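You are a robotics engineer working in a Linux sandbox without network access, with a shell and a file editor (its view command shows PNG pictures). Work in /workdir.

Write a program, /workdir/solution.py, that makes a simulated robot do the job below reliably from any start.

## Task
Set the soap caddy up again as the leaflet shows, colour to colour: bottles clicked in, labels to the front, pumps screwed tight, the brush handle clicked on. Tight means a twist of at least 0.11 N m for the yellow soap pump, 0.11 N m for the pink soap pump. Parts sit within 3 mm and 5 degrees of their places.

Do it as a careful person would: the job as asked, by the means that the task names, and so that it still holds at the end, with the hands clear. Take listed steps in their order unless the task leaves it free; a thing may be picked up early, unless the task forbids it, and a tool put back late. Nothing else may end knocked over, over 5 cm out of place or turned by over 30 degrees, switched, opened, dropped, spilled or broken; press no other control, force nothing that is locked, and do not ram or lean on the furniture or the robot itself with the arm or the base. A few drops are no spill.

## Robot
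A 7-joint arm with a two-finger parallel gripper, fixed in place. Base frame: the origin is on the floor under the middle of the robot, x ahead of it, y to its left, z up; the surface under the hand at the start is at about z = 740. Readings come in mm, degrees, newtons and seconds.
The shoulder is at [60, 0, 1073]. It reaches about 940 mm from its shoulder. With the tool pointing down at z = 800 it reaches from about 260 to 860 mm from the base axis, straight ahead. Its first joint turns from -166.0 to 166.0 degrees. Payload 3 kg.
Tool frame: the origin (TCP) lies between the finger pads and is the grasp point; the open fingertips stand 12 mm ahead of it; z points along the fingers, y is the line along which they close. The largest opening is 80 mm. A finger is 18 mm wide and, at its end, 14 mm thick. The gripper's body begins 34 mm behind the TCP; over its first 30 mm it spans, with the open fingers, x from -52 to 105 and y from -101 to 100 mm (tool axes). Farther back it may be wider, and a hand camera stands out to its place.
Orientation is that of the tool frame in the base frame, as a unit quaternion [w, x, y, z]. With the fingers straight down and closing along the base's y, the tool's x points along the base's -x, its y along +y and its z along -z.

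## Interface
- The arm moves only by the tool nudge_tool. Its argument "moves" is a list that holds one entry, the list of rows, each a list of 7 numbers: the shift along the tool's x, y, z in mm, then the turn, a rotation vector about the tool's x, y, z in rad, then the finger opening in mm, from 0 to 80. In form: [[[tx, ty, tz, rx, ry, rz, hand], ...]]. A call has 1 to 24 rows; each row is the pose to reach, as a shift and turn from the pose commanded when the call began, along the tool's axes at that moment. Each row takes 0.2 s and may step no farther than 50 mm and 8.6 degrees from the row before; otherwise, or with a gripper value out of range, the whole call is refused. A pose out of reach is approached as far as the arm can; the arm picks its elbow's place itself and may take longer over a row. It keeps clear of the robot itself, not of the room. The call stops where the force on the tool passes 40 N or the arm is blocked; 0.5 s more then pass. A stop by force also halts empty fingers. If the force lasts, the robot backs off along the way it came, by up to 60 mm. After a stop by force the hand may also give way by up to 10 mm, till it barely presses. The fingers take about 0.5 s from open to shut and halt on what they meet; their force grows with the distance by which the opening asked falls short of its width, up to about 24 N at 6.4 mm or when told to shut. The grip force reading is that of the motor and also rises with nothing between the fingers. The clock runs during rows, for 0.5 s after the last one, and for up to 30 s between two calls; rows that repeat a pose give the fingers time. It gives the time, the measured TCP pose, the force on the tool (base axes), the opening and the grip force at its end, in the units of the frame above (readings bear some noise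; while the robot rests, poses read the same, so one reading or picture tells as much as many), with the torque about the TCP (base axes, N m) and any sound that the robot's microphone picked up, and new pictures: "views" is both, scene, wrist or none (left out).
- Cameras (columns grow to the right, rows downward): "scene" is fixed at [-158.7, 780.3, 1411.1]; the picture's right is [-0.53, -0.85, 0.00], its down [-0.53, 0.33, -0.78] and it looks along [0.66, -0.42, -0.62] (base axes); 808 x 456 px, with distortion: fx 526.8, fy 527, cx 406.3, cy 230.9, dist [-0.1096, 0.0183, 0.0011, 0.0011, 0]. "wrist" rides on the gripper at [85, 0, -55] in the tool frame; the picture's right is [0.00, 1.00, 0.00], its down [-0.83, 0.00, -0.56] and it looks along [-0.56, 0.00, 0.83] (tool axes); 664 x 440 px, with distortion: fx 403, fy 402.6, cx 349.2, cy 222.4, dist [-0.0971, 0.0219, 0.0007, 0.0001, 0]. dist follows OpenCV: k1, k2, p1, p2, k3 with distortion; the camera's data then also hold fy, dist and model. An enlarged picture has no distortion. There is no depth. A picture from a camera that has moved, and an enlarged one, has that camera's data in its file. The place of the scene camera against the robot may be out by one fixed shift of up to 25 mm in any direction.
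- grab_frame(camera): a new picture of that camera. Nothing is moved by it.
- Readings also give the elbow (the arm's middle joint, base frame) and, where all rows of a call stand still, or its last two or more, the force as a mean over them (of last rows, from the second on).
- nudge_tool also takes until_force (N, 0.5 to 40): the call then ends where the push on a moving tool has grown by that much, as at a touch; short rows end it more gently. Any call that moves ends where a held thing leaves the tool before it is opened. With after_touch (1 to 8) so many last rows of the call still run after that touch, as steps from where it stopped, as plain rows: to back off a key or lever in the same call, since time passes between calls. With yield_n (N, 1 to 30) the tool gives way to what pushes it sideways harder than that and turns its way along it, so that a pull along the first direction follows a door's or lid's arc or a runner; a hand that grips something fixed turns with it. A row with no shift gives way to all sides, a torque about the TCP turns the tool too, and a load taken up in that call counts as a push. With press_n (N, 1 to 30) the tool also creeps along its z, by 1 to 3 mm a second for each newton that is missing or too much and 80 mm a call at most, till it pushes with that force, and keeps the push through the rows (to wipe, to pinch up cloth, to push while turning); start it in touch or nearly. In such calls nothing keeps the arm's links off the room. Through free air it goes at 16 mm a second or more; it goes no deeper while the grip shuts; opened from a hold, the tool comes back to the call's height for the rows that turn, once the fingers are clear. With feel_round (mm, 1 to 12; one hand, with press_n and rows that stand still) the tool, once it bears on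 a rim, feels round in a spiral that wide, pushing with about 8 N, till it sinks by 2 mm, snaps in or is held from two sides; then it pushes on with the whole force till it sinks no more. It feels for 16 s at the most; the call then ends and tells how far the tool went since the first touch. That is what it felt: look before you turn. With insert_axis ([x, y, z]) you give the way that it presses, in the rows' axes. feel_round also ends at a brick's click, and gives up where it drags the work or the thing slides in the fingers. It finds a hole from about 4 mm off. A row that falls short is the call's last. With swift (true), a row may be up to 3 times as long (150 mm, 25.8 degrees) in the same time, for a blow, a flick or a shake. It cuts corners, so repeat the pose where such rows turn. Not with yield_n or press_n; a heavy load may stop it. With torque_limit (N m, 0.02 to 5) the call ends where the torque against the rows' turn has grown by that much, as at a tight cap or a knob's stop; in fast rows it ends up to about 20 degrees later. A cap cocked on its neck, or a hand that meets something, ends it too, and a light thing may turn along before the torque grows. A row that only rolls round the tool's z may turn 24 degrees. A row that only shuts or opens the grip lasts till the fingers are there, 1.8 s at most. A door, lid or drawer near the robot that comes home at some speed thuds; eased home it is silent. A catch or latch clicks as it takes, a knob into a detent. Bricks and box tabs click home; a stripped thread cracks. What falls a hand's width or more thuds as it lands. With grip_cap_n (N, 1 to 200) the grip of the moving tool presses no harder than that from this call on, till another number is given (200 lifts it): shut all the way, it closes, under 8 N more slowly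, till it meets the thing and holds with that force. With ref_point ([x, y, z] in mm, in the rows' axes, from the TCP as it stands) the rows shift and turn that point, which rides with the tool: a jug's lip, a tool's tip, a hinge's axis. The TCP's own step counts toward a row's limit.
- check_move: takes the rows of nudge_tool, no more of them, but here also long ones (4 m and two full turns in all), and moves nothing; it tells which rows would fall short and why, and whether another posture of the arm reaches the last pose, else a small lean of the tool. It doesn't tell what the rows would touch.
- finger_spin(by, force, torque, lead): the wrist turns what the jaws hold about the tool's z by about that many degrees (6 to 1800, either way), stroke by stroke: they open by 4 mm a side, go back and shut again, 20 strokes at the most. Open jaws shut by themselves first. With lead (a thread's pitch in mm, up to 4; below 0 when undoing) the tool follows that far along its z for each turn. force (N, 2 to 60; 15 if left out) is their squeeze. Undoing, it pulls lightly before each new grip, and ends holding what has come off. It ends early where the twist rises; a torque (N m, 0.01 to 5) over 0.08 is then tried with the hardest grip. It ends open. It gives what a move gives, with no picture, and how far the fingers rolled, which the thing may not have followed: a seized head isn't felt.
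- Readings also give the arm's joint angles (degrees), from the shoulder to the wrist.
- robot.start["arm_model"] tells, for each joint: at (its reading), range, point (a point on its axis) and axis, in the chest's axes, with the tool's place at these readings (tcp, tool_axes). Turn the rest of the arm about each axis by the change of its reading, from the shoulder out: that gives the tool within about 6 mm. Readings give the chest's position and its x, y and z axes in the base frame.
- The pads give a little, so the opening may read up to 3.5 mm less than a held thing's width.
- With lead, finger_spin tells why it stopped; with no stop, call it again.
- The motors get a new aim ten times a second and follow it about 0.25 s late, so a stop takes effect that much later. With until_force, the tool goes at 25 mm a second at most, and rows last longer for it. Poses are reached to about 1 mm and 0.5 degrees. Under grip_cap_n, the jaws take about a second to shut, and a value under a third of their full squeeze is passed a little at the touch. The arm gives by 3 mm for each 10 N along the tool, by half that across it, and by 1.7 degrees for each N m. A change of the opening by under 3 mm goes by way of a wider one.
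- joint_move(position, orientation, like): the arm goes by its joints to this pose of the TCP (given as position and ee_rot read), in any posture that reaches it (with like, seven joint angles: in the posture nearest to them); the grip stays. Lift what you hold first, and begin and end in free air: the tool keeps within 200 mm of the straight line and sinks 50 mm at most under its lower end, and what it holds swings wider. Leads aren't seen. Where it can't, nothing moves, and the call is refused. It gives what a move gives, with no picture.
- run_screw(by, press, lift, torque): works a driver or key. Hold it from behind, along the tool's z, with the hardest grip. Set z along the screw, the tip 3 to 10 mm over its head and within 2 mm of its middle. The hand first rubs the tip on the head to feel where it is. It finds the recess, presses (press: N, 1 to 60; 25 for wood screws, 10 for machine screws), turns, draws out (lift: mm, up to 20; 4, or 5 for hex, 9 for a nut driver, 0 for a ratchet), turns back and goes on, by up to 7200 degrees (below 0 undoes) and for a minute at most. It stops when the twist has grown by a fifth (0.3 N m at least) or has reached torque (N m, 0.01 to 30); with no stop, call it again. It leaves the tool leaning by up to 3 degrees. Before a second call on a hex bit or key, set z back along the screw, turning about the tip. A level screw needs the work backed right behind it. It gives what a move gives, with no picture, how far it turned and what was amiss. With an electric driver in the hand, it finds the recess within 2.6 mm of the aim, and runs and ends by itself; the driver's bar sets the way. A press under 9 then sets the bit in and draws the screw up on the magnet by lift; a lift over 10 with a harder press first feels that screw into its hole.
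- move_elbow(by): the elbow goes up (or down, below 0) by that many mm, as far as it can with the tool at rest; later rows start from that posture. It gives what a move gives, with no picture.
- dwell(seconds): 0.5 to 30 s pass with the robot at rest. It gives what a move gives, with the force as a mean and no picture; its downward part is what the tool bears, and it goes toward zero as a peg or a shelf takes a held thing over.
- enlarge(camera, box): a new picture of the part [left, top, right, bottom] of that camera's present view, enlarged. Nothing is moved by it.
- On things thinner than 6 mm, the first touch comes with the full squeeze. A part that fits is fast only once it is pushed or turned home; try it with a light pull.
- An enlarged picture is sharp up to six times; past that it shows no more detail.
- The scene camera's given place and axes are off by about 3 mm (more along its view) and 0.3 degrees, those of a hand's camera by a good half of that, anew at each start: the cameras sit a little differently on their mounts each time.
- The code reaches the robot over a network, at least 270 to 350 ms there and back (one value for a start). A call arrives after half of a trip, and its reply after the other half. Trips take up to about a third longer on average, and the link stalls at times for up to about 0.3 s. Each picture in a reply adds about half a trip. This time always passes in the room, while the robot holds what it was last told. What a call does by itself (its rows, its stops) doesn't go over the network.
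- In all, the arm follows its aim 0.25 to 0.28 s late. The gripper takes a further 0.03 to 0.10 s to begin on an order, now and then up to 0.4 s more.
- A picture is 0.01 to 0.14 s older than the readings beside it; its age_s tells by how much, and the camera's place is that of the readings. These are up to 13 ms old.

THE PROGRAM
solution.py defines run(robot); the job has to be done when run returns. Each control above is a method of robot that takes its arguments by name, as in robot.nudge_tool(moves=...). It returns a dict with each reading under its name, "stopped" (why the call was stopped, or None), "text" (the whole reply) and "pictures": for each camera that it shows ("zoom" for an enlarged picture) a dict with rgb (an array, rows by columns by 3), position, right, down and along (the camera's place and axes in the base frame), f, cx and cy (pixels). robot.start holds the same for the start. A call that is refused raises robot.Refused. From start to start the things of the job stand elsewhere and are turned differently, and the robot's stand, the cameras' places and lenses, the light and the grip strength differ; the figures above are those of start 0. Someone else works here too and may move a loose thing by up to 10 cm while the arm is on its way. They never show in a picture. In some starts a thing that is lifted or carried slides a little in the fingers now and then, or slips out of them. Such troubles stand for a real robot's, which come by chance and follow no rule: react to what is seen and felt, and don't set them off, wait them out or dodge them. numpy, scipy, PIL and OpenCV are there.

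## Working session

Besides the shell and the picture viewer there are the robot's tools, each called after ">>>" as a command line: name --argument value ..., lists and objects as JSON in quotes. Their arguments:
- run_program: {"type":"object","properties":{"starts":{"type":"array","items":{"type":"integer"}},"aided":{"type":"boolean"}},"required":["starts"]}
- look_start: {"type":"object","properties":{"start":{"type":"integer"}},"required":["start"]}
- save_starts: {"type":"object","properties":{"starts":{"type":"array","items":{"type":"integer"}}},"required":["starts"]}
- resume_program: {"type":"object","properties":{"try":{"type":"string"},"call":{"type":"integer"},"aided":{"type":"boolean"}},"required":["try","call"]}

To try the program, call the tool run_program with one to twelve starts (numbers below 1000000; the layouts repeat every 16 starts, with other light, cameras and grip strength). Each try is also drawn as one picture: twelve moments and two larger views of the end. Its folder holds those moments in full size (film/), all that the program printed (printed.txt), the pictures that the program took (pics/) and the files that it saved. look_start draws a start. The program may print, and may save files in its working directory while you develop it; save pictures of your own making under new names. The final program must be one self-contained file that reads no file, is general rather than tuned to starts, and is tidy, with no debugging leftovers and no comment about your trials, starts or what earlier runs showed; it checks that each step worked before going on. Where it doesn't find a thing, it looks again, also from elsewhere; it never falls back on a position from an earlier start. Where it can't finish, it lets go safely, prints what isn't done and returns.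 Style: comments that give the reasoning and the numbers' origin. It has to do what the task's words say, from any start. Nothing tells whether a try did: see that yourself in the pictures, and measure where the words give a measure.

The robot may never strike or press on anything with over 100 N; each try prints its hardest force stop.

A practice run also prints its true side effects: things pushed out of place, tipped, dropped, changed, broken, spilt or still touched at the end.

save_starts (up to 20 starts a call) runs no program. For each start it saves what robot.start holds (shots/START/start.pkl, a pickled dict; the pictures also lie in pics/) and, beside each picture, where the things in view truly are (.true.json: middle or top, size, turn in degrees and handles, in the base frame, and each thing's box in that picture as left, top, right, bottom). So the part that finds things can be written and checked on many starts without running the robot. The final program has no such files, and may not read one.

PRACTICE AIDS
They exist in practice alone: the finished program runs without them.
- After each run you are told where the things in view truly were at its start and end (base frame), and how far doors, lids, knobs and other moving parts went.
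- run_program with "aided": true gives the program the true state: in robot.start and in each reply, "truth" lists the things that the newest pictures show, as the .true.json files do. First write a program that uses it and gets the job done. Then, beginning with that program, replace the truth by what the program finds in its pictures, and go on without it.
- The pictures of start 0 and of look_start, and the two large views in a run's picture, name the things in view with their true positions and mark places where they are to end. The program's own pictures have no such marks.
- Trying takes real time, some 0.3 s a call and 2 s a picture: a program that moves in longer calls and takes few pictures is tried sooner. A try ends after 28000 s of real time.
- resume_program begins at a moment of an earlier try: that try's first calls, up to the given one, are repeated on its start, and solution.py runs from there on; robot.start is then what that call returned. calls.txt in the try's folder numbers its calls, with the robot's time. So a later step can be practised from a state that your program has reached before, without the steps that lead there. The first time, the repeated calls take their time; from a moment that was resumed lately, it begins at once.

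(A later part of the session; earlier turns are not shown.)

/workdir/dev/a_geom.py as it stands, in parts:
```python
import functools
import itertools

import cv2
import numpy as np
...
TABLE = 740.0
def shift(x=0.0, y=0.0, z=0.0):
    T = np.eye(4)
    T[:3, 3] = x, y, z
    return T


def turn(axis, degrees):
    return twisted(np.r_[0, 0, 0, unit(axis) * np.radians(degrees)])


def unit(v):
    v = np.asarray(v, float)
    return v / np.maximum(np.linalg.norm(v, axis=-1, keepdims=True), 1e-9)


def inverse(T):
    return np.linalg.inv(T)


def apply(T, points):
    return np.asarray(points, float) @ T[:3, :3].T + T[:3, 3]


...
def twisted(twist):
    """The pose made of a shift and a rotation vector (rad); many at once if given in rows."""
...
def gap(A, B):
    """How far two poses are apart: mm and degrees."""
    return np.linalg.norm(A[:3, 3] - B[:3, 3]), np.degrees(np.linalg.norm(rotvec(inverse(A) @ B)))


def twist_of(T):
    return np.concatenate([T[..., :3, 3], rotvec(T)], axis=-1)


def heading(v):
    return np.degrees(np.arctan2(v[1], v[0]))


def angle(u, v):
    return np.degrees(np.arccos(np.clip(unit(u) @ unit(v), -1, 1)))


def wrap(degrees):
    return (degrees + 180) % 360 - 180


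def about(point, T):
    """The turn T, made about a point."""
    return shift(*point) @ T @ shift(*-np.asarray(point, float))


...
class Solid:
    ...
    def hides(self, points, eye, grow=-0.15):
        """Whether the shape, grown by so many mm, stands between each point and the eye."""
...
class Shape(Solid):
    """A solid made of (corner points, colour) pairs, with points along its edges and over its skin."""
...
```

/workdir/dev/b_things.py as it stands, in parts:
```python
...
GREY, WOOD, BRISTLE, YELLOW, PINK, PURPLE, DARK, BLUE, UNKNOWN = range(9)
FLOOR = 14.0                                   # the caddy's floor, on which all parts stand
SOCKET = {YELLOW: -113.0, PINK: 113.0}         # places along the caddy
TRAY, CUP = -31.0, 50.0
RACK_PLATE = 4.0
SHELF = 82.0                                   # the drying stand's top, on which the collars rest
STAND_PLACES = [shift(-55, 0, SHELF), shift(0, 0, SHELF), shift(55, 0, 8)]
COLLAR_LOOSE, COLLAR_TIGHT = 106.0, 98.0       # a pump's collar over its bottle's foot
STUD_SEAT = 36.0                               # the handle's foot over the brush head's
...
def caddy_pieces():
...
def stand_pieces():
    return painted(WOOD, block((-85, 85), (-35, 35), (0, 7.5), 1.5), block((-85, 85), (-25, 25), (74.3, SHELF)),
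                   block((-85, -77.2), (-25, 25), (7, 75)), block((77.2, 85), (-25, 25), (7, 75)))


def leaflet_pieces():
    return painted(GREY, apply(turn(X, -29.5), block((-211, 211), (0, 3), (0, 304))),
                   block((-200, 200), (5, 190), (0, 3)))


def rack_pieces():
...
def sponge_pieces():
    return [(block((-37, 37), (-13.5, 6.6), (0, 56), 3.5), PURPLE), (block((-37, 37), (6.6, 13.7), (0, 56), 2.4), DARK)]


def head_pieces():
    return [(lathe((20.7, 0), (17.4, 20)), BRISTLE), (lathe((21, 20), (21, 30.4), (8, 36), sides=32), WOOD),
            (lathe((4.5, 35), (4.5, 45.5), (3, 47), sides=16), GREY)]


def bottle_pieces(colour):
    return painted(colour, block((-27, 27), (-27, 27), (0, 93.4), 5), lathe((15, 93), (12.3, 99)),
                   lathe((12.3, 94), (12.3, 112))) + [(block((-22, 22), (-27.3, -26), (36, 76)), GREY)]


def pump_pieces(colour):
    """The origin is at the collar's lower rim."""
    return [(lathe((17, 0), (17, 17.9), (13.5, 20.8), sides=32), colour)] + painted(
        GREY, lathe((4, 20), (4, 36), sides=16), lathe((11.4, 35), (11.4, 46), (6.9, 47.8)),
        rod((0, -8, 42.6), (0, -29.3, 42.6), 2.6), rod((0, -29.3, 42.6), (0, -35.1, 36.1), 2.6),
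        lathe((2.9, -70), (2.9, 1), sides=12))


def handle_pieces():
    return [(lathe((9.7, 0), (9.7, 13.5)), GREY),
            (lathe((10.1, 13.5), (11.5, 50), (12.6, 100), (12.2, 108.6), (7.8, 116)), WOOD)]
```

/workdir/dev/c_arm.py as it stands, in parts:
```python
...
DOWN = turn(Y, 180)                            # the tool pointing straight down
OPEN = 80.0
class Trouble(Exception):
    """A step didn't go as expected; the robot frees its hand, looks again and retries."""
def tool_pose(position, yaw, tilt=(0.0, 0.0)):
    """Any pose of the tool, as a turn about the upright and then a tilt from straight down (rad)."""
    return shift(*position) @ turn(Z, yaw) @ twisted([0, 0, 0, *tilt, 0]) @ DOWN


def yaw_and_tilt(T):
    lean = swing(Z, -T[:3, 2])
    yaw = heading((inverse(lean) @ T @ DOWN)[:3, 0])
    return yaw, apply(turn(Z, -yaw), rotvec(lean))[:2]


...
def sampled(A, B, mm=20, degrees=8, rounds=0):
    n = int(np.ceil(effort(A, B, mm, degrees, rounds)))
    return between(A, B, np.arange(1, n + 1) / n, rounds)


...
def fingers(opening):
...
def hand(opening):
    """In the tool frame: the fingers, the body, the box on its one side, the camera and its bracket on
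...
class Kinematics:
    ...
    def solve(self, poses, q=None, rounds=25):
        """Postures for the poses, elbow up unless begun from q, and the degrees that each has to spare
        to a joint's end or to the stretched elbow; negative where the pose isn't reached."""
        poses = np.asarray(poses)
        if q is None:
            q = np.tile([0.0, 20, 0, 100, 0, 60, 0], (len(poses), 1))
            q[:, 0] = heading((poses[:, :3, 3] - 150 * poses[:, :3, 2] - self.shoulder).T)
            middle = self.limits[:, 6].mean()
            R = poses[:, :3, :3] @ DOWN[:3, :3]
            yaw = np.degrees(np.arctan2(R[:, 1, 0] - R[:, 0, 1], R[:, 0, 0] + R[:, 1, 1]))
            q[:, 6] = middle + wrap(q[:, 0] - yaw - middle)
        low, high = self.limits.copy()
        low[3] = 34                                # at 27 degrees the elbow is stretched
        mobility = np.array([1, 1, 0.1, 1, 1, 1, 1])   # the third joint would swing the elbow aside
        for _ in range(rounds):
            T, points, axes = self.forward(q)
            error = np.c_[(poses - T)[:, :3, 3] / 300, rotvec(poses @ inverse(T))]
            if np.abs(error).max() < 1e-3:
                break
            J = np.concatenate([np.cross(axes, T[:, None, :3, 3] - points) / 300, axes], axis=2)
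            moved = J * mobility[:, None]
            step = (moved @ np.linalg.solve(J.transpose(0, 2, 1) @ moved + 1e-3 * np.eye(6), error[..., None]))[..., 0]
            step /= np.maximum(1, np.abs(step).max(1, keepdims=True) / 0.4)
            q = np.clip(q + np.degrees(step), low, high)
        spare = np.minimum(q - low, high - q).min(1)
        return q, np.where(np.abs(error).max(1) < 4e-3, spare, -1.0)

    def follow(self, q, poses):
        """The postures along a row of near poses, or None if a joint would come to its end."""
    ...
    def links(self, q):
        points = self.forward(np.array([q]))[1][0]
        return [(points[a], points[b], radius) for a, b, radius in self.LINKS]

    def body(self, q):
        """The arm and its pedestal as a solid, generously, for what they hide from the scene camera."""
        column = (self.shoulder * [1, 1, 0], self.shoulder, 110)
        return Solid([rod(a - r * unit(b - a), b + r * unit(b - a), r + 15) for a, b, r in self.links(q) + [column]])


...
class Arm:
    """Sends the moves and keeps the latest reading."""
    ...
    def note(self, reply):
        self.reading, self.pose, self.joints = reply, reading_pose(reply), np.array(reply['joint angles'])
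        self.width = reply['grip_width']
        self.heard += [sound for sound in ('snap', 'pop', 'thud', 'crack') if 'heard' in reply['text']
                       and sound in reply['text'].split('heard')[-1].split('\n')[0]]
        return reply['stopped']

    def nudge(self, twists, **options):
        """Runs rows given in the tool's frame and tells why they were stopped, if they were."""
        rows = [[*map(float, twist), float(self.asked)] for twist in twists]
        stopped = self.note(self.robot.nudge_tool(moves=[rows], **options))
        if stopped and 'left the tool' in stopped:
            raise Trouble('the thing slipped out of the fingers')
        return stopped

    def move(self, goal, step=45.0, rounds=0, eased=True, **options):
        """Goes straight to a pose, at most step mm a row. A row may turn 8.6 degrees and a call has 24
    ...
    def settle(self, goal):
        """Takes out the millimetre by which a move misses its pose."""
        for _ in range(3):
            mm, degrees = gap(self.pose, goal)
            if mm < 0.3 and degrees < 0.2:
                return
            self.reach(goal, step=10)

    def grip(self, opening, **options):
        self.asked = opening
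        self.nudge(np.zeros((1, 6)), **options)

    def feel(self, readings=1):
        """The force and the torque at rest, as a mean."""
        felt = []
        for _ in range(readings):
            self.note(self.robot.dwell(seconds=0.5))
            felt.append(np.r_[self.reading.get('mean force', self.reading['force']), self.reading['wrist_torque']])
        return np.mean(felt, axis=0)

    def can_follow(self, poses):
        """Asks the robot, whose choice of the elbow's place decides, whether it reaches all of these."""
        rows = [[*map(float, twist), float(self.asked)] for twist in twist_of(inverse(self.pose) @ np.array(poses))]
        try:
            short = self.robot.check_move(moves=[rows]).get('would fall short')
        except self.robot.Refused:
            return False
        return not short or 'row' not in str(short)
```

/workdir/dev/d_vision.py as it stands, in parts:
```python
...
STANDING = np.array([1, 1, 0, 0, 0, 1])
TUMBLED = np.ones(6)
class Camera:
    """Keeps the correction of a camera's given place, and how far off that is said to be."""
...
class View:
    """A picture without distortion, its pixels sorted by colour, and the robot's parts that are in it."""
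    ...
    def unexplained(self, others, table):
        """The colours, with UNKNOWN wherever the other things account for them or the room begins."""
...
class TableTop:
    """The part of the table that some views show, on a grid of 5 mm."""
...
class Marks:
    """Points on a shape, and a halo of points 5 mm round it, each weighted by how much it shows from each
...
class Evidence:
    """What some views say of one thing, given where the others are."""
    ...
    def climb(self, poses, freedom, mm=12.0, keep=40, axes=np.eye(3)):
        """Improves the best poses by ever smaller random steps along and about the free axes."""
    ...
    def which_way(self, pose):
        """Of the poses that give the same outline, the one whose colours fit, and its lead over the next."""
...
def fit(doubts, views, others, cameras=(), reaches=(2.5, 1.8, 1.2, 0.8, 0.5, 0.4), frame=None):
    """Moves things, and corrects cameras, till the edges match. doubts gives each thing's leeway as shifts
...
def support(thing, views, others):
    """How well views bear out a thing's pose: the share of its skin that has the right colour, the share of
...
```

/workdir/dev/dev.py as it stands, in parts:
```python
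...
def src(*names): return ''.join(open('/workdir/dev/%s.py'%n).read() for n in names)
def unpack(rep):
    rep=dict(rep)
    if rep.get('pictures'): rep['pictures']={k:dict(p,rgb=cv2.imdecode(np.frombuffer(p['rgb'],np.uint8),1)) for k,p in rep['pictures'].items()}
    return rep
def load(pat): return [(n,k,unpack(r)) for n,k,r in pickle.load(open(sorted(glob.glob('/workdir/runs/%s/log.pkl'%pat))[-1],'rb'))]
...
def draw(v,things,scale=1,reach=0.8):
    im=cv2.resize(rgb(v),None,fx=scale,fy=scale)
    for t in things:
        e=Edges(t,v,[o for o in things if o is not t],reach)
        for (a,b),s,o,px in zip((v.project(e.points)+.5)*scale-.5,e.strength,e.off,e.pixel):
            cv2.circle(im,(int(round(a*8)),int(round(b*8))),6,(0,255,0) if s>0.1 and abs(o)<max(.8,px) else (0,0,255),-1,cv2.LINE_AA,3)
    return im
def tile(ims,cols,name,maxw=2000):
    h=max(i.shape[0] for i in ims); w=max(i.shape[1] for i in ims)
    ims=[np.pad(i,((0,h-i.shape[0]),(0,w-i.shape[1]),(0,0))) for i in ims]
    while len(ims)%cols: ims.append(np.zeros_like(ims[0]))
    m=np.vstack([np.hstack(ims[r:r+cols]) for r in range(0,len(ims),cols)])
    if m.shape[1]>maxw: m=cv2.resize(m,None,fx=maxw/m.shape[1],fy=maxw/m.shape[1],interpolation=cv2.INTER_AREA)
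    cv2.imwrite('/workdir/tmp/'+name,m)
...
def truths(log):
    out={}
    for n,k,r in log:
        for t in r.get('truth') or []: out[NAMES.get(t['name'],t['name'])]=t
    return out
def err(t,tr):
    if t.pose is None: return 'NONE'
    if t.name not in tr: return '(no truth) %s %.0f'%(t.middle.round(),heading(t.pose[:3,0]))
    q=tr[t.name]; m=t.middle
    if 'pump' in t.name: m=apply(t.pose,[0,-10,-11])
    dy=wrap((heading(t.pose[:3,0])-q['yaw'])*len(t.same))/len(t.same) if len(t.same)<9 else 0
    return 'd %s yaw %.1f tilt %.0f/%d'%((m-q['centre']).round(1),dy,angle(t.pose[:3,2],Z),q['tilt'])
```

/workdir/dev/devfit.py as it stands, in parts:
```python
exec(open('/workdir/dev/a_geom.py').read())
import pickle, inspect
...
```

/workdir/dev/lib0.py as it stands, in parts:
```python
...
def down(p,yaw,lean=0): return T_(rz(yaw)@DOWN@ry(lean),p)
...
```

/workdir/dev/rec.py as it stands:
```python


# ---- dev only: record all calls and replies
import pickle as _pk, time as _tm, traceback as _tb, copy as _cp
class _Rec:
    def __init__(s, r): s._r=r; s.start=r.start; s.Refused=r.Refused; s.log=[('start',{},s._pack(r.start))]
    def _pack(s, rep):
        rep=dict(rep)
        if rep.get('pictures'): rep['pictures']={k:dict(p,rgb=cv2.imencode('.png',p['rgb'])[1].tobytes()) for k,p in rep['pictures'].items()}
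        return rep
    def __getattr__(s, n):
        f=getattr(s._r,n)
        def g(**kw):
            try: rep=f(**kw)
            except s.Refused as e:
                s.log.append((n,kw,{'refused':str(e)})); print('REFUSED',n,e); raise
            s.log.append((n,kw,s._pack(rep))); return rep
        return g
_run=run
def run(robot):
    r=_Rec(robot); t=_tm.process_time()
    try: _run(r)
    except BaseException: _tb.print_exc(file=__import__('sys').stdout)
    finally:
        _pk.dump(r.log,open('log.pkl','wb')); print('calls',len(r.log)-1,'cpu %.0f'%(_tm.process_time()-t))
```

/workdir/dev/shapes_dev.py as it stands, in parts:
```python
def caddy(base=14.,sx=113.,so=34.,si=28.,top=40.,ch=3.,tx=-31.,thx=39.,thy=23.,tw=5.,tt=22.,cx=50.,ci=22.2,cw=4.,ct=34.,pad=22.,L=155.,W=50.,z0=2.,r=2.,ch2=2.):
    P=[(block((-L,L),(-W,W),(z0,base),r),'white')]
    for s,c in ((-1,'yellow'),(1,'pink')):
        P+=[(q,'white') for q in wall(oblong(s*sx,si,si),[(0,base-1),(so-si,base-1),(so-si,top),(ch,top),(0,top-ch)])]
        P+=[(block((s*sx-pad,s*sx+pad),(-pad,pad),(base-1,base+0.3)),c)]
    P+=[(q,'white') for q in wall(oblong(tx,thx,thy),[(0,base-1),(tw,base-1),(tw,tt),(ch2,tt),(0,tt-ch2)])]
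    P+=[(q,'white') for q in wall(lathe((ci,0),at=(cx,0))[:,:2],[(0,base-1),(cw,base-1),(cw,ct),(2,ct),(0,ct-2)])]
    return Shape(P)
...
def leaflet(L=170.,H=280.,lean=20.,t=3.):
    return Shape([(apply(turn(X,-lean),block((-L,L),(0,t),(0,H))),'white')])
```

View /workdir/tmp/s96.png

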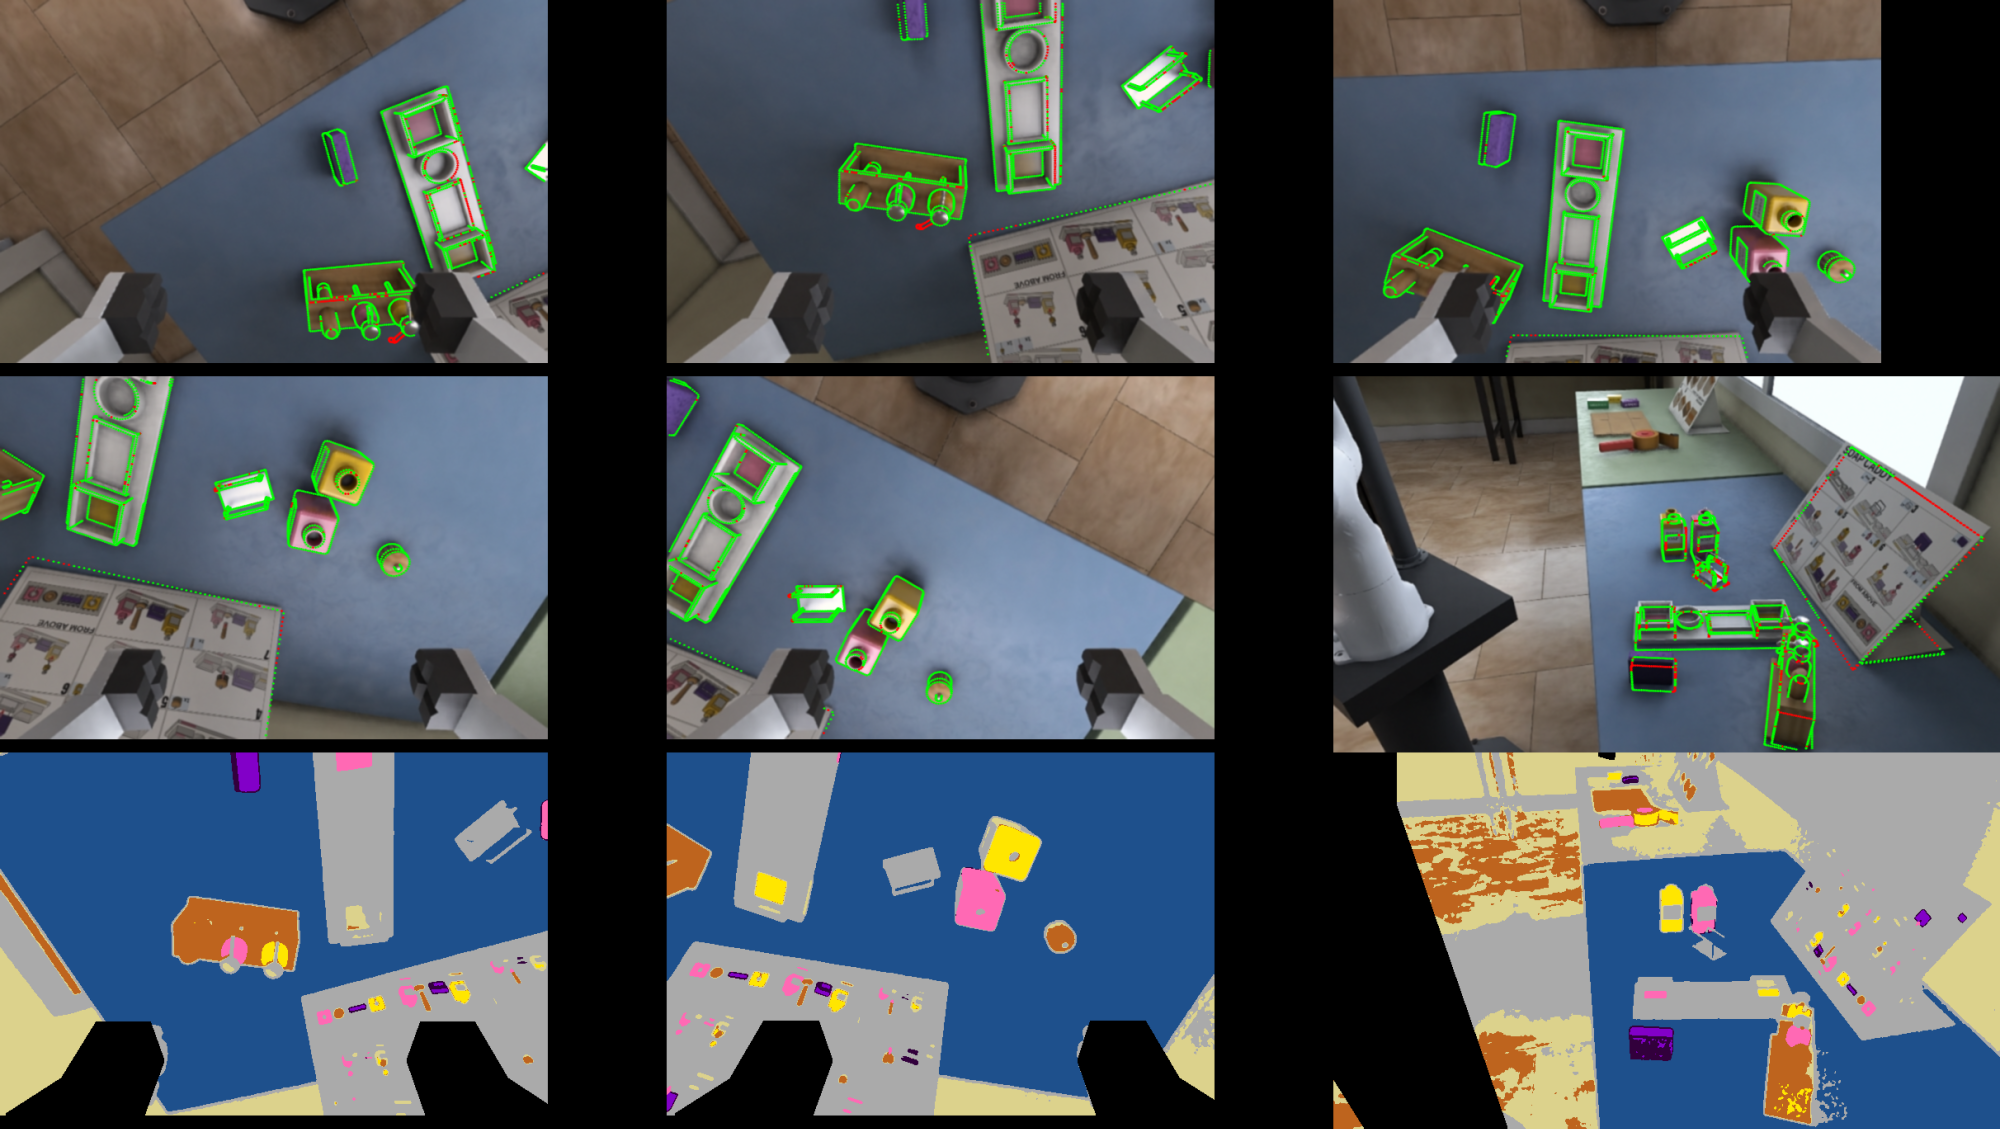

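```bash
cd /workdir; export OMP_NUM_THREADS=1 OPENBLAS_NUM_THREADS=1; cat > dev/e_thing.py <<'E'


# ---------------------------------------------------------------------------
# What is known of each thing, and the ways to hold it
# ---------------------------------------------------------------------------

# pose: the tool in the thing's frame; width: what the fingers should find; cost: 0 for the best way
Grasp = collections.namedtuple('Grasp', 'pose width cost')
ROUND = range(0, 360, 15)
LEANS = (0, 10, -10, 20, -20, 32, -32, 45, -45, 58, -58)


def turns(count):
    return np.array([turn(Z, k * 360 / count) for k in range(count)])


def grasps(point, width, yaws, cost=0.0, leans=LEANS, backs=(0, 6)):
    """The hand leans only about the line along which it closes, so that the pads lie flat. It may stay a
    few mm back, to keep the fingertips off what lies below."""
    return [Grasp(shift(*point) @ turn(Z, yaw) @ turn(Y, lean) @ DOWN @ shift(z=-back), width,
                  cost + abs(lean) / 15 + (back / 4 if min(backs) == 0 else 0))
            for yaw in yaws for lean in leans for back in backs]


class Thing:
    """colour is the one to search for; lookalikes are the turns that leave the outline much the same;
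    same are those that change nothing; height is the level at which the origin stands at the start."""

    def __init__(self, name, pieces, colour, holds=(), lookalikes=1, same=1, height=TABLE, spacing=3.0, printed=False):
        self.name, self.shape, self.colour, self.printed = name, Shape(pieces, spacing), colour, printed
        self.marks, self.holds, self.height = Marks(self.shape), holds, height
        self.lookalikes, self.same = turns(lookalikes), turns(same)
        self.lever = 0.7 * self.shape.radius
        self.pose = None                       # None while it isn't known
        self.likely = []                       # poses to try first when looking for it
        self.views = []                        # those taken since it last moved
        self.way_known = False                 # whether its lookalikes are told apart
        self.fast = False                      # clicked in, or screwed tight

    @property
    def middle(self):
        return apply(self.pose, self.shape.middle)

    @property
    def upright(self):
        return angle(self.pose[:3, 2], Z) < 8

    def off(self, goal):
        """How far it is from a pose: its middle in mm, and in degrees."""
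        turned = angle(self.pose[:3, 2], goal[:3, 2]) if len(self.same) > 4 else \
            min(gap(self.pose @ S, goal)[1] for S in self.same)
        return np.linalg.norm(self.middle - apply(goal, self.shape.middle)), turned

    def forget(self):
        if self.pose is not None:
            self.likely = [self.pose] + self.likely[:2]
        self.pose, self.views, self.way_known, self.fast = None, [], False, False


class Things:
    def __init__(self):
        across, along = (0, 180), (90, 270)
        self.leaflet = Thing('leaflet', leaflet_pieces(), GREY, spacing=8, printed=True)
        self.caddy = Thing('caddy', caddy_pieces(), GREY, lookalikes=2)
        self.stand = Thing('drying stand', stand_pieces(), WOOD, same=2)
        # The rack is held across its two top bars, or at need by the legs of one hoop.
        self.rack = Thing('rack', rack_pieces(), GREY, same=2, spacing=2, holds=(
            grasps((0, 0, 41), 44, across) + grasps((-14, 0, 41), 44, across, 1) + grasps((14, 0, 41), 44, across, 1)
            + grasps((0, -17, 26), 64, along, 5) + grasps((0, 17, 26), 64, along, 5)))
        # Fingertips 43 mm over the sponge's foot stay above the rack's bars.
        self.sponge = Thing('sponge', sponge_pieces(), PURPLE, lookalikes=2, holds=(
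            grasps((0, 0, 55), 27, across, backs=(0, 2)) + grasps((0, 0, 44), 27, across, 2)
            + grasps((0, 0, 42), 74, along, 3) + grasps((-22, 0, 44), 27, across, 4)
            + grasps((22, 0, 44), 27, across, 4)))
        # The cup's rim comes 20 mm up the brush head, and the pads take the wood above it.
        self.head = Thing('brush head', head_pieces(), WOOD, same=24, holds=(
            grasps((0, 0, 33), 42, ROUND, backs=(0, 3)) + grasps((0, 0, 25), 42, ROUND, 2)))
        self.handle = Thing('brush handle', handle_pieces(), WOOD, same=24, height=TABLE + 8, holds=(
            grasps((0, 0, 97), 25, ROUND, backs=(0,)) + grasps((0, 0, 85), 25, ROUND, 2, backs=(0, 6))))
        self.bottles, self.pumps = {}, {}
        for colour, word in ((YELLOW, 'yellow'), (PINK, 'pink')):
            self.bottles[colour] = Thing(word + ' bottle', bottle_pieces(colour), colour, lookalikes=4, holds=(
                grasps((0, 0, 83), 54, across + along) + grasps((0, 0, 72), 54, across + along, 1, backs=(0, 8, 14))))
            # At 17 mm up the collar the pump's head stays 3 mm clear of the hand's body.
            self.pumps[colour] = Thing(word + ' pump', pump_pieces(colour), colour, lookalikes=36, spacing=2,
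                                       height=TABLE + SHELF, holds=(
                grasps((0, 0, 17), 34, ROUND, backs=(0,)) + grasps((0, 0, 11), 34, ROUND, 1, backs=(0, 5))))
        # Large and plainly coloured things come first: what they account for can't mislead the later ones.
        self.all = [self.leaflet, self.caddy, *self.bottles.values(), self.sponge, self.stand, *self.pumps.values(),
                    self.handle, self.head, self.rack]

    def others(self, *but):
        return [thing for thing in self.all if thing.pose is not None and thing not in but]
E
cat > dev/f_plan.py <<'E'


# ---------------------------------------------------------------------------
# Planning: ways to hold and to go that are in reach and keep clear
# ---------------------------------------------------------------------------

FAR = 25.0                                     # clearances are told up to this
ABOVE_ALL = TABLE + 190                        # the tallest thing, a loose pump on its bottle, ends 168 mm up
CAMERA_ELEVATION = 55.8                        # of the hand's camera while the tool points down
HAND_CAMERA = shift(85, 0, -55) @ turn(Y, CAMERA_ELEVATION - 90) @ turn(Z, 90)

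Plan = collections.namedtuple('Plan', 'grasp goal cost')


def spread(width):
    """The opening with which to come and go: 6 mm to spare on each side."""
    return min(OPEN, width + 12.0)


def lowest(solid, pose):
    return (solid.corners @ pose[2, :3]).min() + pose[2, 3]


def raised(pose, by):
    return shift(z=by) @ pose


def eye_pose(target, azimuth, elevation, distance):
    """The tool's pose from which its camera looks at a point."""
    pose = tool_pose((0, 0, 0), azimuth, (0, np.radians(elevation - CAMERA_ELEVATION)))
    camera = pose @ HAND_CAMERA
    return shift(*(target - distance * camera[:3, 2] - camera[:3, 3])) @ pose


def way_out(thing, grasp):
    """How far the open hand goes back along its fingers till they are clear of the thing."""
    points = apply(inverse(grasp.pose), thing.shape.cloud)
    return max(30.0, 12 + 10 - points[np.abs(points[:, 0]) < 20, 2].min())


class Room:
    """The obstacles: the table, some things, and the scene camera, which stands near the arm."""

    def __init__(self, things, kinematics, camera):
        self.kinematics, self.camera = kinematics, camera
        self.clouds = [(thing.middle, thing.shape.radius, apply(thing.pose, thing.shape.cloud).astype(np.float32))
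                       for thing in things]
        self.high = np.vstack([camera] + [cloud[cloud[:, 2] > TABLE + 60][::6] for _, _, cloud in self.clouds])

    def clearance(self, solid, poses):
        """The least distance of a solid from the obstacles over some poses."""
        least, low, high = FAR, solid.corners.min(0), solid.corners.max(0)
        for pose in poses:
            least = min(least, lowest(solid, pose) - TABLE)
            back, centre = inverse(pose).astype(np.float32), apply(pose, solid.middle)
            for middle, radius, cloud in self.clouds:
                if least > 0 and np.linalg.norm(middle - centre) < radius + solid.radius + least:
                    points = cloud @ back[:3, :3].T + back[:3, 3]
                    points = points[((points > low - least) & (points < high + least)).all(1)]
                    least = min(least, solid.distance(points).min(initial=FAR))
            if least <= 0:
                break
        return least

    def arm_clear(self, postures):
        for q in postures:
            for a, b, radius in self.kinematics.links(q):
                along = ((self.high - a) @ (b - a) / ((b - a) @ (b - a))).clip(0, 1)
                distance = np.linalg.norm(self.high - a - along[:, None] * (b - a), axis=1) - radius
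                if distance.min() < 10 or distance[0] < 70 or min(a[2], b[2]) < TABLE + radius + 10:
                    return False
        return True

    def headroom(self, thing, pose, margin=9.0):
        """How far above a pose the thing is clear of all that stands round it."""
        for by in np.arange(160.0, 0, -4):
            if self.clearance(thing.shape, [raised(pose, by)]) < margin:
                return by + 4
        return 12.0

    def visit(self, tool, grasp, back, least):
        """The cost of the hand's coming to a pose and leaving it, with and without the thing."""
        open_hand, out = hand(spread(grasp.width)), tool @ shift(z=-back)
        clear = self.clearance(open_hand, [tool, tool @ shift(z=-back / 2), out, raised(out, 25), raised(out, 60)])
        if clear >= least:
            clear = min(clear, self.clearance(hand(grasp.width), [raised(tool, by) for by in (15, 40, 75)]))
        return np.inf if clear < least else 4 * max(0, 1 - clear / 12) ** 2

    def reach(self, tools, rise=110):
        """The cost of each pose to the arm, which also has to be able to rise from it."""
        tools = np.asarray(tools)
        q, spare = self.kinematics.solve(tools)
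        spare = np.minimum(spare, self.kinematics.solve(shift(z=rise) @ tools, q, rounds=12)[1])
        lean = np.degrees(np.arccos(-tools[:, 2, 2].clip(-1, 1)))
        return np.where((spare > 5) & (lean < 66), np.maximum(0, 20 - spare) / 6 + (lean / 45) ** 2, np.inf), q

    def plans(self, thing, goals=None, holds=None):
        """Ways to take a thing and, if goals are given, to set it down at one of them; the best first."""
        holds = [g for g in holds or thing.holds if (thing.pose @ g.pose)[2, 2] < -0.4]
        if not holds:
            return
        reach, postures = self.reach([thing.pose @ g.pose for g in holds])
        # Costs are only worked out for what is first in the queue, and put it back by as much.
        queue = [(g.cost + r, k, None, False) for k, (g, r) in enumerate(zip(holds, reach)) if r < np.inf]
        heapq.heapify(queue)
        count, visits = itertools.count(), {}
        while queue:
            cost, k, place, checked = heapq.heappop(queue)
            grasp = holds[k]
            if checked:
                yield Plan(grasp, place and goals[place[1]], cost)
            elif place is None:
                own = thing.shape.cloud
                if hand(grasp.width + 4).distance(apply(inverse(grasp.pose), own)).min() < 1:
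                    continue
                cost += self.visit(thing.pose @ grasp.pose, grasp, way_out(thing, grasp), 2.0)
                if cost == np.inf or not self.arm_clear([postures[k]]):
                    continue
                if goals is None:
                    heapq.heappush(queue, (cost, k, (), True))
                    continue
                for j, (r, q) in enumerate(zip(*self.reach(np.asarray(goals) @ grasp.pose))):
                    if r < np.inf:
                        rolled = abs(q[6] - postures[k][6]) / 400
                        heapq.heappush(queue, (cost + r + rolled, k, (next(count), j, q), False))
            else:
                tool = goals[place[1]] @ grasp.pose
                key = (*tool[:3].round(1).ravel(), grasp.width)
                if key not in visits:
                    visits[key] = self.visit(tool, grasp, way_out(thing, grasp), 0.5) \
                        if self.arm_clear([place[2]]) else np.inf
                if visits[key] < np.inf:
                    heapq.heappush(queue, (cost + visits[key], k, place, True))

    def routes(self, start, q, goal, solids, floor):
        """Ways up, across and down, each leg as (pose, whole turns added); the lowest and shortest first.
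        solids ride with the tool, and cross with their lowest points above the floor."""
        level = max(pose[2, 3] + max(0, *(floor - lowest(solid, pose @ at) for solid, at in solids))
                    for pose in (start, goal))
        inward = unit((self.kinematics.shoulder - (start + goal)[:3, 3] / 2) * [1, 1, 0])
        way = np.sign(wrap(yaw_and_tilt(goal)[0] - yaw_and_tilt(start)[0])) or 1
        for rise, aside, rounds in itertools.product((0, 25, 50, 85, 130, 200), (0, 90, -90), (0, -way)):
            up, over = (raised(pose, level + rise - pose[2, 3]) for pose in (start, goal))
            legs = [(up, 0), (over, rounds), (goal, 0)]
            if aside:                          # all the turning is done at a place nearer in or farther out
                via = (up + over)[:3, 3] / 2 + aside * inward
                legs[1:2] = [(shift(*(via - up[:3, 3])) @ up, 0), (shift(*(via - over[:3, 3])) @ over, rounds), (over, 0)]
            paths = [sampled(a, b, rounds=n) for a, (b, n) in zip([start] + [pose for pose, _ in legs], legs)]
            crossing = sum(paths[1:-1], [])
            if all(self.clearance(solid, [pose @ at for pose in crossing]) >= 10 for solid, at in solids) \
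                    and all(self.clearance(solid, [pose @ at for pose in paths[-1]]) >= 1 for solid, at in solids):
                postures = self.kinematics.follow(q, sum(paths, []))
                if postures is not None and self.arm_clear(postures[::2]):
                    yield legs, sum(paths, [])
E
cat > dev/g_job.py <<'E'


# ---------------------------------------------------------------------------
# Looking, and keeping track of where everything is
# ---------------------------------------------------------------------------

def leeway(mm, degrees, freedom):
    return np.repeat([mm, np.radians(degrees)], 3) * freedom


class Watcher:
    """Moves the hand through free air, takes pictures and keeps the things' poses up to date."""

    def __init__(self, robot):
        self.robot, self.arm, self.things = robot, Arm(robot), Things()
        self.kinematics = self.arm.kinematics
        self.cameras = {'wrist': Camera(2, 0.2), 'scene': Camera(20, 0.3)}
        self.held = self.in_hand = self.table = None
        self.first_view = self.view(robot.start['pictures']['scene'], 'scene')

    def room(self, *but):
        return Room(self.things.others(self.held, *but), self.kinematics, self.first_view.given[:3, 3])

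    def view(self, picture, camera):
        opening = float(round(self.arm.width))
        if camera == 'wrist':                  # the pads' ridges stand 2 mm proud
            parts = [(fingers(max(0.0, opening - 3)), self.arm.pose), (fingers(opening), self.arm.pose)]
        else:
            parts = [(hand(opening), self.arm.pose), (self.kinematics.body(self.arm.joints), np.eye(4))]
        return View(picture, self.cameras[camera], parts)

    def look(self, camera='wrist'):
        """A picture of its own, since one that comes with a move may be from before the arm stood still."""
        reply = self.robot.grab_frame(camera=camera)
        self.arm.listen(reply)
        if self.held:
            self.held.pose = self.arm.pose @ self.in_hand
        return self.view(reply['pictures'][camera], camera)

    def travel(self, goal, floor=ABOVE_ALL):
        """Goes to a pose by a clear way. The empty hand crosses above everything, since things may have been
        moved; a held thing is carried no higher than it has to be."""
        arm = self.arm
        solids = [(hand(float(round(arm.width))), np.eye(4))]
        if self.held:
            solids, floor = solids + [(self.held.shape, self.in_hand)], TABLE + 15
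        for legs, path in itertools.islice(self.room().routes(arm.pose, arm.joints, goal, solids, floor), 6):
            if arm.can_follow(path):
                for pose, rounds in legs:
                    if rounds or max(gap(arm.pose, pose)) > 1.5:
                        arm.reach(pose, rounds=rounds, step=30 if self.held else 45)
                return
        if self.held:
            raise Trouble('there is no clear way for the ' + self.held.name)
        self.repose(goal)

    def repose(self, goal):
        """By the joints, high enough for the 50 mm that such a move may sink, where no straight way leads."""
        arm = self.arm
        over = raised(goal, max(0, 1130 - goal[2, 3]))
        (q,), (spare,) = self.kinematics.solve([over])
        arm.move(raised(arm.pose, max(0, 1130 - arm.pose[2, 3])))
        if spare < 0 or arm.pose[2, 3] < 1080:
            raise Trouble('the pose is out of reach')
        arm.by_joints(over, q)
        if self.room().clearance(hand(OPEN), sampled(over, goal)) < 1:
            raise Trouble('the way down is not clear')
        arm.reach(goal)

    def survey(self, again=False):
        """Pictures from 540 mm of all of the table that is in reach; other ones the second time."""
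        top = self.table or TableTop([self.first_view])
        offsets = top.points[top.inside > 0] - self.kinematics.shoulder
        offsets = offsets[np.hypot(*offsets.T[:2]) < 800]
        centre = heading(offsets.mean(0))
        # A picture reaches some 35 degrees round to each side.
        span = np.clip(np.percentile(wrap(heading(offsets.T) - centre), [3, 97]) + [18, -18], [-45, 20], [-20, 45])
        views = []
        for k, azimuth in enumerate(centre + np.linspace(*span, 5)):
            radius, elevation = ((560, 76), (780, 64))[(k + again) % 2]
            target = self.kinematics.shoulder * [1, 1, 0] + apply(turn(Z, azimuth), [radius, 0, TABLE])
            self.travel(eye_pose(target, azimuth, elevation, 540), floor=1060)
            views.append(self.look())
        return views

    def refine(self, thing, views, freedom=None, mm=6.0):
        """Fits a thing by its edges. One that stands on the table or in the caddy is level; one that hangs in
        the stand or on another part may lean a little."""
        if freedom is None:
            level = min(abs(thing.pose[2, 3] - TABLE - z) for z in (0, FLOOR, FLOOR + RACK_PLATE)) < 1e-3
            freedom = TUMBLED if not thing.upright else STANDING if level else np.array([1, 1, 0.2, 0.1, 0.1, 1])
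        fit({thing: leeway(mm, 2 * mm, freedom)}, views, self.things.others(thing),
            reaches=(4, 2.5, 1.5, 1, 0.6, 0.4)[0 if mm > 3 else 2:])

    def borne_out(self, thing, views):
        """A figure from 0 to 1; a true pose gets over 0.75, a false one seldom over 0.55."""
        colour, edge, shown = support(thing, views, self.things.others(thing))
        return colour * edge * min(1.0, shown / 0.5)

    def search(self, thing, views):
        """Tries the likely poses, then upright ones anywhere, then any at all. Tells whether it was found."""
        evidence = Evidence(thing, views, self.things.others(thing), None if thing.printed else self.table)
        size = max(10.0, thing.shape.radius / 5)

        def guesses():
            yield from ((pose, None) for pose in thing.likely + self.places_in_stand(thing))
            for height, freedom in ((thing.height, STANDING), (None, TUMBLED), (None, TUMBLED)):
                poses = evidence.guesses(2500 if height else 9000, height)
                if len(poses) and (height or thing.holds):
                    yield evidence.climb(poses, freedom, size, 40 if height else 120)[0], freedom

        best, best_pose = 0.6, None
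        for thing.pose, freedom in guesses():
            for _ in range(2):
                self.refine(thing, views, freedom)
                thing.pose, lead = evidence.which_way(thing.pose)
            quality = self.borne_out(thing, views)
            if quality > best:
                best, best_pose = quality, thing.pose
            if best > 0.78:
                break
        thing.pose, thing.views = best_pose, [view for view in views if view.camera is self.cameras['wrist']]
        if best_pose is not None:
            self.set_level(thing)
        return best_pose is not None

    def places_in_stand(self, thing):
        stand = self.things.stand
        places = STAND_PLACES[2:] if thing is self.things.handle else \
            STAND_PLACES[:2] if thing in self.things.pumps.values() else []
        return [] if stand.pose is None else [stand.pose @ S @ place for S in stand.same for place in places]

    def set_level(self, thing):
        """A thing found within the fit's error of standing on the table does stand there. The sponge is the
        same upside down."""
        if thing is self.things.sponge and thing.pose[2, 2] < -0.5:
            thing.pose = thing.pose @ about(thing.shape.middle * Z, turn(Y, 180))
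        if thing.height == TABLE and angle(thing.pose[:3, 2], Z) < 5 and abs(thing.pose[2, 3] - TABLE) < 4:
            thing.pose = shift(*thing.middle[:2], TABLE) @ turn(Z, heading(thing.pose[:3, 0]))

    def look_at(self, thing, earlier=(), distance=250):
        """A close picture from above everything: from a side that shows the thing well and is unlike
        those of the earlier views."""
        room, middle, options = self.room(), thing.middle, []
        others, points = self.things.others(thing), apply(thing.pose, thing.shape.skin[::20])
        sides = [unit(view.pose[:3, 3] - middle) for view in earlier]
        for azimuth, elevation in itertools.product(range(0, 360, 30), (56, 42, 72)):
            pose = eye_pose(middle, azimuth, elevation, distance)
            lacking = max(0, ABOVE_ALL - lowest(hand(OPEN), pose)) / np.sin(np.radians(elevation))
            pose = eye_pose(middle, azimuth, elevation, distance + lacking)
            eye = (pose @ HAND_CAMERA)[:3, 3]
            hidden = np.zeros(len(points), bool)
            for other in others:
                hidden |= other.shape.hides(*(apply(inverse(other.pose), p) for p in (points, eye)))
            new = min([angle(eye - middle, side) for side in sides] + [60])
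            mm, degrees = gap(self.arm.pose, pose)
            options.append((3 * hidden.mean() - new / 20 + abs(elevation - 54) / 40 + degrees / 400, pose))
        reach, postures = room.reach([pose for _, pose in options], rise=0)
        for k in np.argsort([cost for cost, _ in options] + reach)[:12]:
            pose = options[k][1]
            if reach[k] < np.inf and room.clearance(hand(OPEN), [pose]) > 15 and room.arm_clear([postures[k]]):
                self.travel(pose)
                return self.look()
        raise Trouble('there is no place from which to look at the ' + thing.name)

    def tell_way(self, thing):
        """Turns a thing's pose to where its label, spout or dark side is, if its views show that. Between
        lookalikes such a part makes a tenth or more of one view's score."""
        evidence = Evidence(thing, thing.views, self.things.others(thing), None)
        thing.pose, lead = evidence.which_way(thing.pose)
        close = any(np.linalg.norm(view.pose[:3, 3] - thing.middle) < 350 for view in thing.views)
        thing.way_known = lead > 0.18 and (close or len(thing.lookalikes) <= 4)
        return thing.way_known

    def find(self, thing):
        """Looks for a thing from where the hand is, then over the whole table, then again from elsewhere.
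        What seems to be it is looked at closely from two sides."""
        for attempt in range(3):
            views = [self.look('scene')] + (self.survey(again=attempt == 2) if attempt else [self.look()])
            if not self.search(thing, views) and not self.suspect(thing, views):
                continue
            close = [self.look_at(thing)]
            close.append(self.look_at(thing, close))
            thing.forget()
            if self.search(thing, close):
                return
        raise Trouble('the %s is not to be found' % thing.name)

    def suspect(self, thing, views):
        """Takes the best match by colour alone as a place worth a closer look."""
        evidence = Evidence(thing, views, self.things.others(thing), self.table)
        poses = evidence.guesses(6000)
        if len(poses):
            pose, score = evidence.climb(poses, TUMBLED)
            thing.pose = pose if score > 0.25 else None
        return thing.pose is not None

    def know(self, thing):
        """Makes sure of a thing's pose and of which way it faces."""
        if thing.pose is None:
            self.find(thing)
        for _ in range(4):
            if thing.way_known or self.tell_way(thing):
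                return
            view = self.look_at(thing, thing.views)
            self.confirm(thing, view)
        if not self.tell_way(thing):
            raise Trouble('it does not show which way the %s faces' % thing.name)

    def confirm(self, thing, view, mm=6.0):
        """Betters a thing's pose by a new close view; it is trouble if it isn't there any more."""
        before = thing.pose
        self.refine(thing, [view], mm=mm)
        if not thing.way_known:
            thing.pose = Evidence(thing, [view], self.things.others(thing), None).which_way(thing.pose)[0]
        if self.borne_out(thing, [view]) < 0.5:
            thing.pose = before
            thing.forget()
            raise Trouble('the %s is not where it was' % thing.name)
        moved = np.linalg.norm(thing.middle - apply(before, thing.shape.middle)) > 3
        thing.views = [view] if moved else thing.views + [view]
        self.refine(thing, thing.views[-3:], mm=2)

    def review(self, views):
        """Forgets whatever the views plainly show not to be in its place; that is trouble."""
        gone = []
        for thing in self.things.others(self.held):
            for view in views:
                colour, edge, shown = support(thing, [view], self.things.others(thing))
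                close = np.linalg.norm(view.pose[:3, 3] - thing.middle) < 450
                if shown > 0.5 and (colour < (0.35 if thing is self.things.rack else 0.55) or close and edge < 0.35):
                    gone.append(thing)
                    break
        for thing in gone:
            thing.forget()
        if gone:
            raise Trouble('moved: ' + ', '.join(thing.name for thing in gone))

    def look_round(self):
        """Finds everything, then corrects both cameras' places by the things' edges."""
        things = self.things
        views = self.survey()
        self.table = TableTop(views)
        for thing in things.all:
            self.search(thing, views)
        if things.leaflet.pose is None:
            self.search(things.leaflet, views + [self.look('scene')])
        if things.caddy.pose is None:
            views += self.survey(again=True)
            if not self.search(things.caddy, views):
                raise Trouble('the caddy is not to be found')
        # Seen from all sides, the caddy only stays in one place if the hand's camera is where it is taken to be.
        close = []
        for _ in range(4):
            close.append(self.look_at(things.caddy, close, distance=330))
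        standing = [thing for thing in things.others(things.leaflet) if thing.pose[2, 3] == TABLE]
        fit({thing: leeway(5, 5, STANDING) for thing in standing}, views + close, things.others(*standing),
            [self.cameras['wrist']], reaches=(3, 2, 1.5, 1, 0.6, 0.4))
        for thing in things.others():
            if self.borne_out(thing, close) > 0.6:
                thing.views += close
            if thing not in standing:
                self.refine(thing, thing.views)
        self.place_scene_camera(self.look('scene'))

    def place_scene_camera(self, view):
        """It may be out by 25 mm: first the shift that suits the colours best, then the edges."""
        known, camera = self.things.others(), view.camera
        shifts = twisted(np.c_[list(itertools.product(range(-28, 29, 4), repeat=3)), np.zeros((15 ** 3, 3))])
        shifts = shifts[np.linalg.norm(shifts[:, :3, 3], axis=1) < 31]
        colours = view.unexplained([], None)
        best = shifts[sum(thing.marks.score(shifts @ thing.pose, view, colours) for thing in known).argmax()]
        camera.correction = shift(*(-best[:3, 3] @ view.given[:3, :3]))
        fit({thing: np.zeros(6) for thing in known if not thing.printed}, [view], [self.things.leaflet][:
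            self.things.leaflet in known], [camera], reaches=(4, 3, 2, 1.5))
        if self.things.leaflet in known:
            self.refine(self.things.leaflet, self.things.leaflet.views + [view])
E
cat > dev/h_work.py <<'E'


# ---------------------------------------------------------------------------
# Handling
# ---------------------------------------------------------------------------

THREAD_TURN = 900.0                            # degrees from the thread's first catch to tight
THREAD_SINK = (COLLAR_LOOSE - COLLAR_TIGHT) / THREAD_TURN
TIGHT = 0.2                                    # N m: the 0.11 asked for, with room for the sensor's noise


class Handler(Watcher):
    """Takes things, carries them and sets them down."""

    def choose(self, thing, goals=None, holds=None, ignoring=()):
        return next(self.room(thing, *ignoring).plans(thing, goals, holds), None)

    def approach(self, thing, grasp):
        """Brings the open fingers round a thing. It may have been moved while the arm was on its way, so
        there is a look from above everything and another from just before it."""
        arm, back = self.arm, shift(z=-way_out(thing, grasp))
        arm.asked = spread(grasp.width)
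        before = thing.pose @ grasp.pose @ back
        self.travel(raised(before, max(0, ABOVE_ALL - lowest(hand(OPEN), before))))
        view = self.look()
        self.review([view, self.look('scene')])
        if support(thing, [view], self.things.others(thing))[2] > 0.6:
            self.confirm(thing, view)
        if gap(before, thing.pose @ grasp.pose @ back)[0] > 4:
            raise Trouble('the %s has shifted' % thing.name)
        arm.reach(thing.pose @ grasp.pose @ back, step=25)
        view = self.look()
        self.confirm(thing, view, mm=3)
        self.review([view])
        if gap(before, thing.pose @ grasp.pose @ back)[0] > 5:
            raise Trouble('the %s has shifted' % thing.name)
        arm.settle(thing.pose @ grasp.pose @ back)
        self.creep(thing.pose @ grasp.pose)

    def creep(self, pose):
        """A short move among things, which ends at any touch."""
        if self.arm.move(pose, step=5, eased=False, until_force=4):
            raise Trouble('the fingers touched something')
        self.arm.settle(pose)

    def close_on(self, thing, grasp):
        """The pads give by up to 3.5 mm."""
        self.arm.grip(0.0)
        if not grasp.width - 5 < self.arm.width < grasp.width + 2.5:
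            raise Trouble('the fingers closed to %.0f mm on the %s' % (self.arm.width, thing.name))

    def take(self, thing, grasp):
        arm = self.arm
        self.approach(thing, grasp)
        self.held, self.grasp, self.origin = thing, grasp, thing.pose
        self.in_hand = inverse(arm.pose) @ thing.pose
        self.close_on(thing, grasp)
        self.in_hand = inverse(arm.pose) @ thing.pose
        arm.reach(raised(arm.pose, self.room().headroom(thing, thing.pose)), step=10)
        self.look_in_hand()

    def look_in_hand(self):
        """Measures how the thing lies in the hand now. Between flat pads it can slide, and turn about the
        line along which they close, but hardly move otherwise."""
        thing, arm, view = self.held, self.arm, self.look()
        if arm.width < self.grasp.width - 8:
            raise Trouble('the %s is not in the fingers' % thing.name)
        others, expected = self.things.others(thing), thing.pose
        sliding, best = np.array([1, 0.2, 1, 0.2, 1, 0.1]), (0, thing.pose)
        for searched in (False, True):
            if searched:
                evidence = Evidence(thing, [view], others, None)
                twists = evidence.random.normal(size=(1500, 6)) * leeway(8, 15, sliding ** 2)
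                thing.pose = evidence.climb(arm.pose @ twisted(twists) @ self.in_hand, sliding ** 2, 4,
                                            axes=arm.pose[:3, :3])[0]
            fit({thing: leeway(3, 4, sliding)}, [view], others, frame=arm.pose, reaches=(3, 2, 1.2, 0.7, 0.4, 0.3))
            colour, edge, _ = support(thing, [view], others)
            best = max(best, (colour * edge, thing.pose), key=lambda pair: pair[0])
            if best[0] > 0.75:
                break
        thing.pose = best[1] if best[0] > 0.4 else expected
        self.in_hand = inverse(arm.pose) @ thing.pose
        note('in hand', thing.name, best[0], twist_of(inverse(arm.pose) @ thing.pose @ inverse(expected) @ arm.pose) * [1, 1, 1, 57, 57, 57])
        return view

    def put(self, goal, base=None, click=False):
        """Lowers the held thing into a pose, by feel for the last part. base is the loose part that receives
        it, which is measured once more from close by."""
        thing, arm = self.held, self.arm
        hover = self.room().headroom(thing, goal)
        self.travel(raised(goal, hover) @ inverse(self.in_hand))
        for attempt in range(4):
            view = self.look_in_hand()
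            self.review([view])
            if base and support(base, [view], self.things.others(base))[2] > 0.3:
                before = base.middle
                self.refine(base, base.views[-2:] + [view], mm=1.5)
                goal = shift(*((base.middle - before) * [1, 1, 0])) @ goal
            tool = goal @ inverse(self.in_hand)
            arm.reach(raised(tool, hover), step=10)
            arm.settle(raised(tool, hover))
            arm.heard = []
            touched = arm.move(raised(tool, min(hover, 14)), step=5, eased=False, until_force=4)
            if not touched:
                arm.settle(raised(tool, min(hover, 14)))
                touched = arm.move(raised(tool, -2), step=1.5, eased=False, until_force=3)
            high = arm.pose[2, 3] - tool[2, 3]
            note('put', thing.name, 'touched', bool(touched), 'high', high, arm.pose[:2, 3] - tool[:2, 3], arm.reading['force'], arm.heard)
            if click and high < 10:
                thing.fast = self.press()
                high = arm.pose[2, 3] - tool[2, 3]
            if high > 2.5 and not thing.fast:      # it may have slid down in the fingers since the last look
                self.look_in_hand()
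                high = thing.pose[2, 3] - goal[2, 3]
            if thing.fast or high <= 2.5 and not click:
                thing.pose = goal
                return self.let_go()
            arm.reach(raised(tool, hover), step=8)
        raise Trouble('the %s does not go into its place' % thing.name)

    def press(self):
        """Pushes down by half a millimetre at a time till a catch snaps, which takes 3 to 6 N."""
        arm, rest = self.arm, self.arm.feel()[2]
        for _ in range(30):
            if arm.heard[-1:] == ['snap']:
                return True
            arm.nudge([np.r_[-0.7 * arm.pose[2, :3], 0, 0, 0]] * 3)
            note('press', arm.pose[2, 3], arm.reading['mean force'], arm.heard)
            if arm.reading.get('mean force', arm.reading['force'])[2] - rest > 16:
                break
        return arm.heard[-1:] == ['snap']

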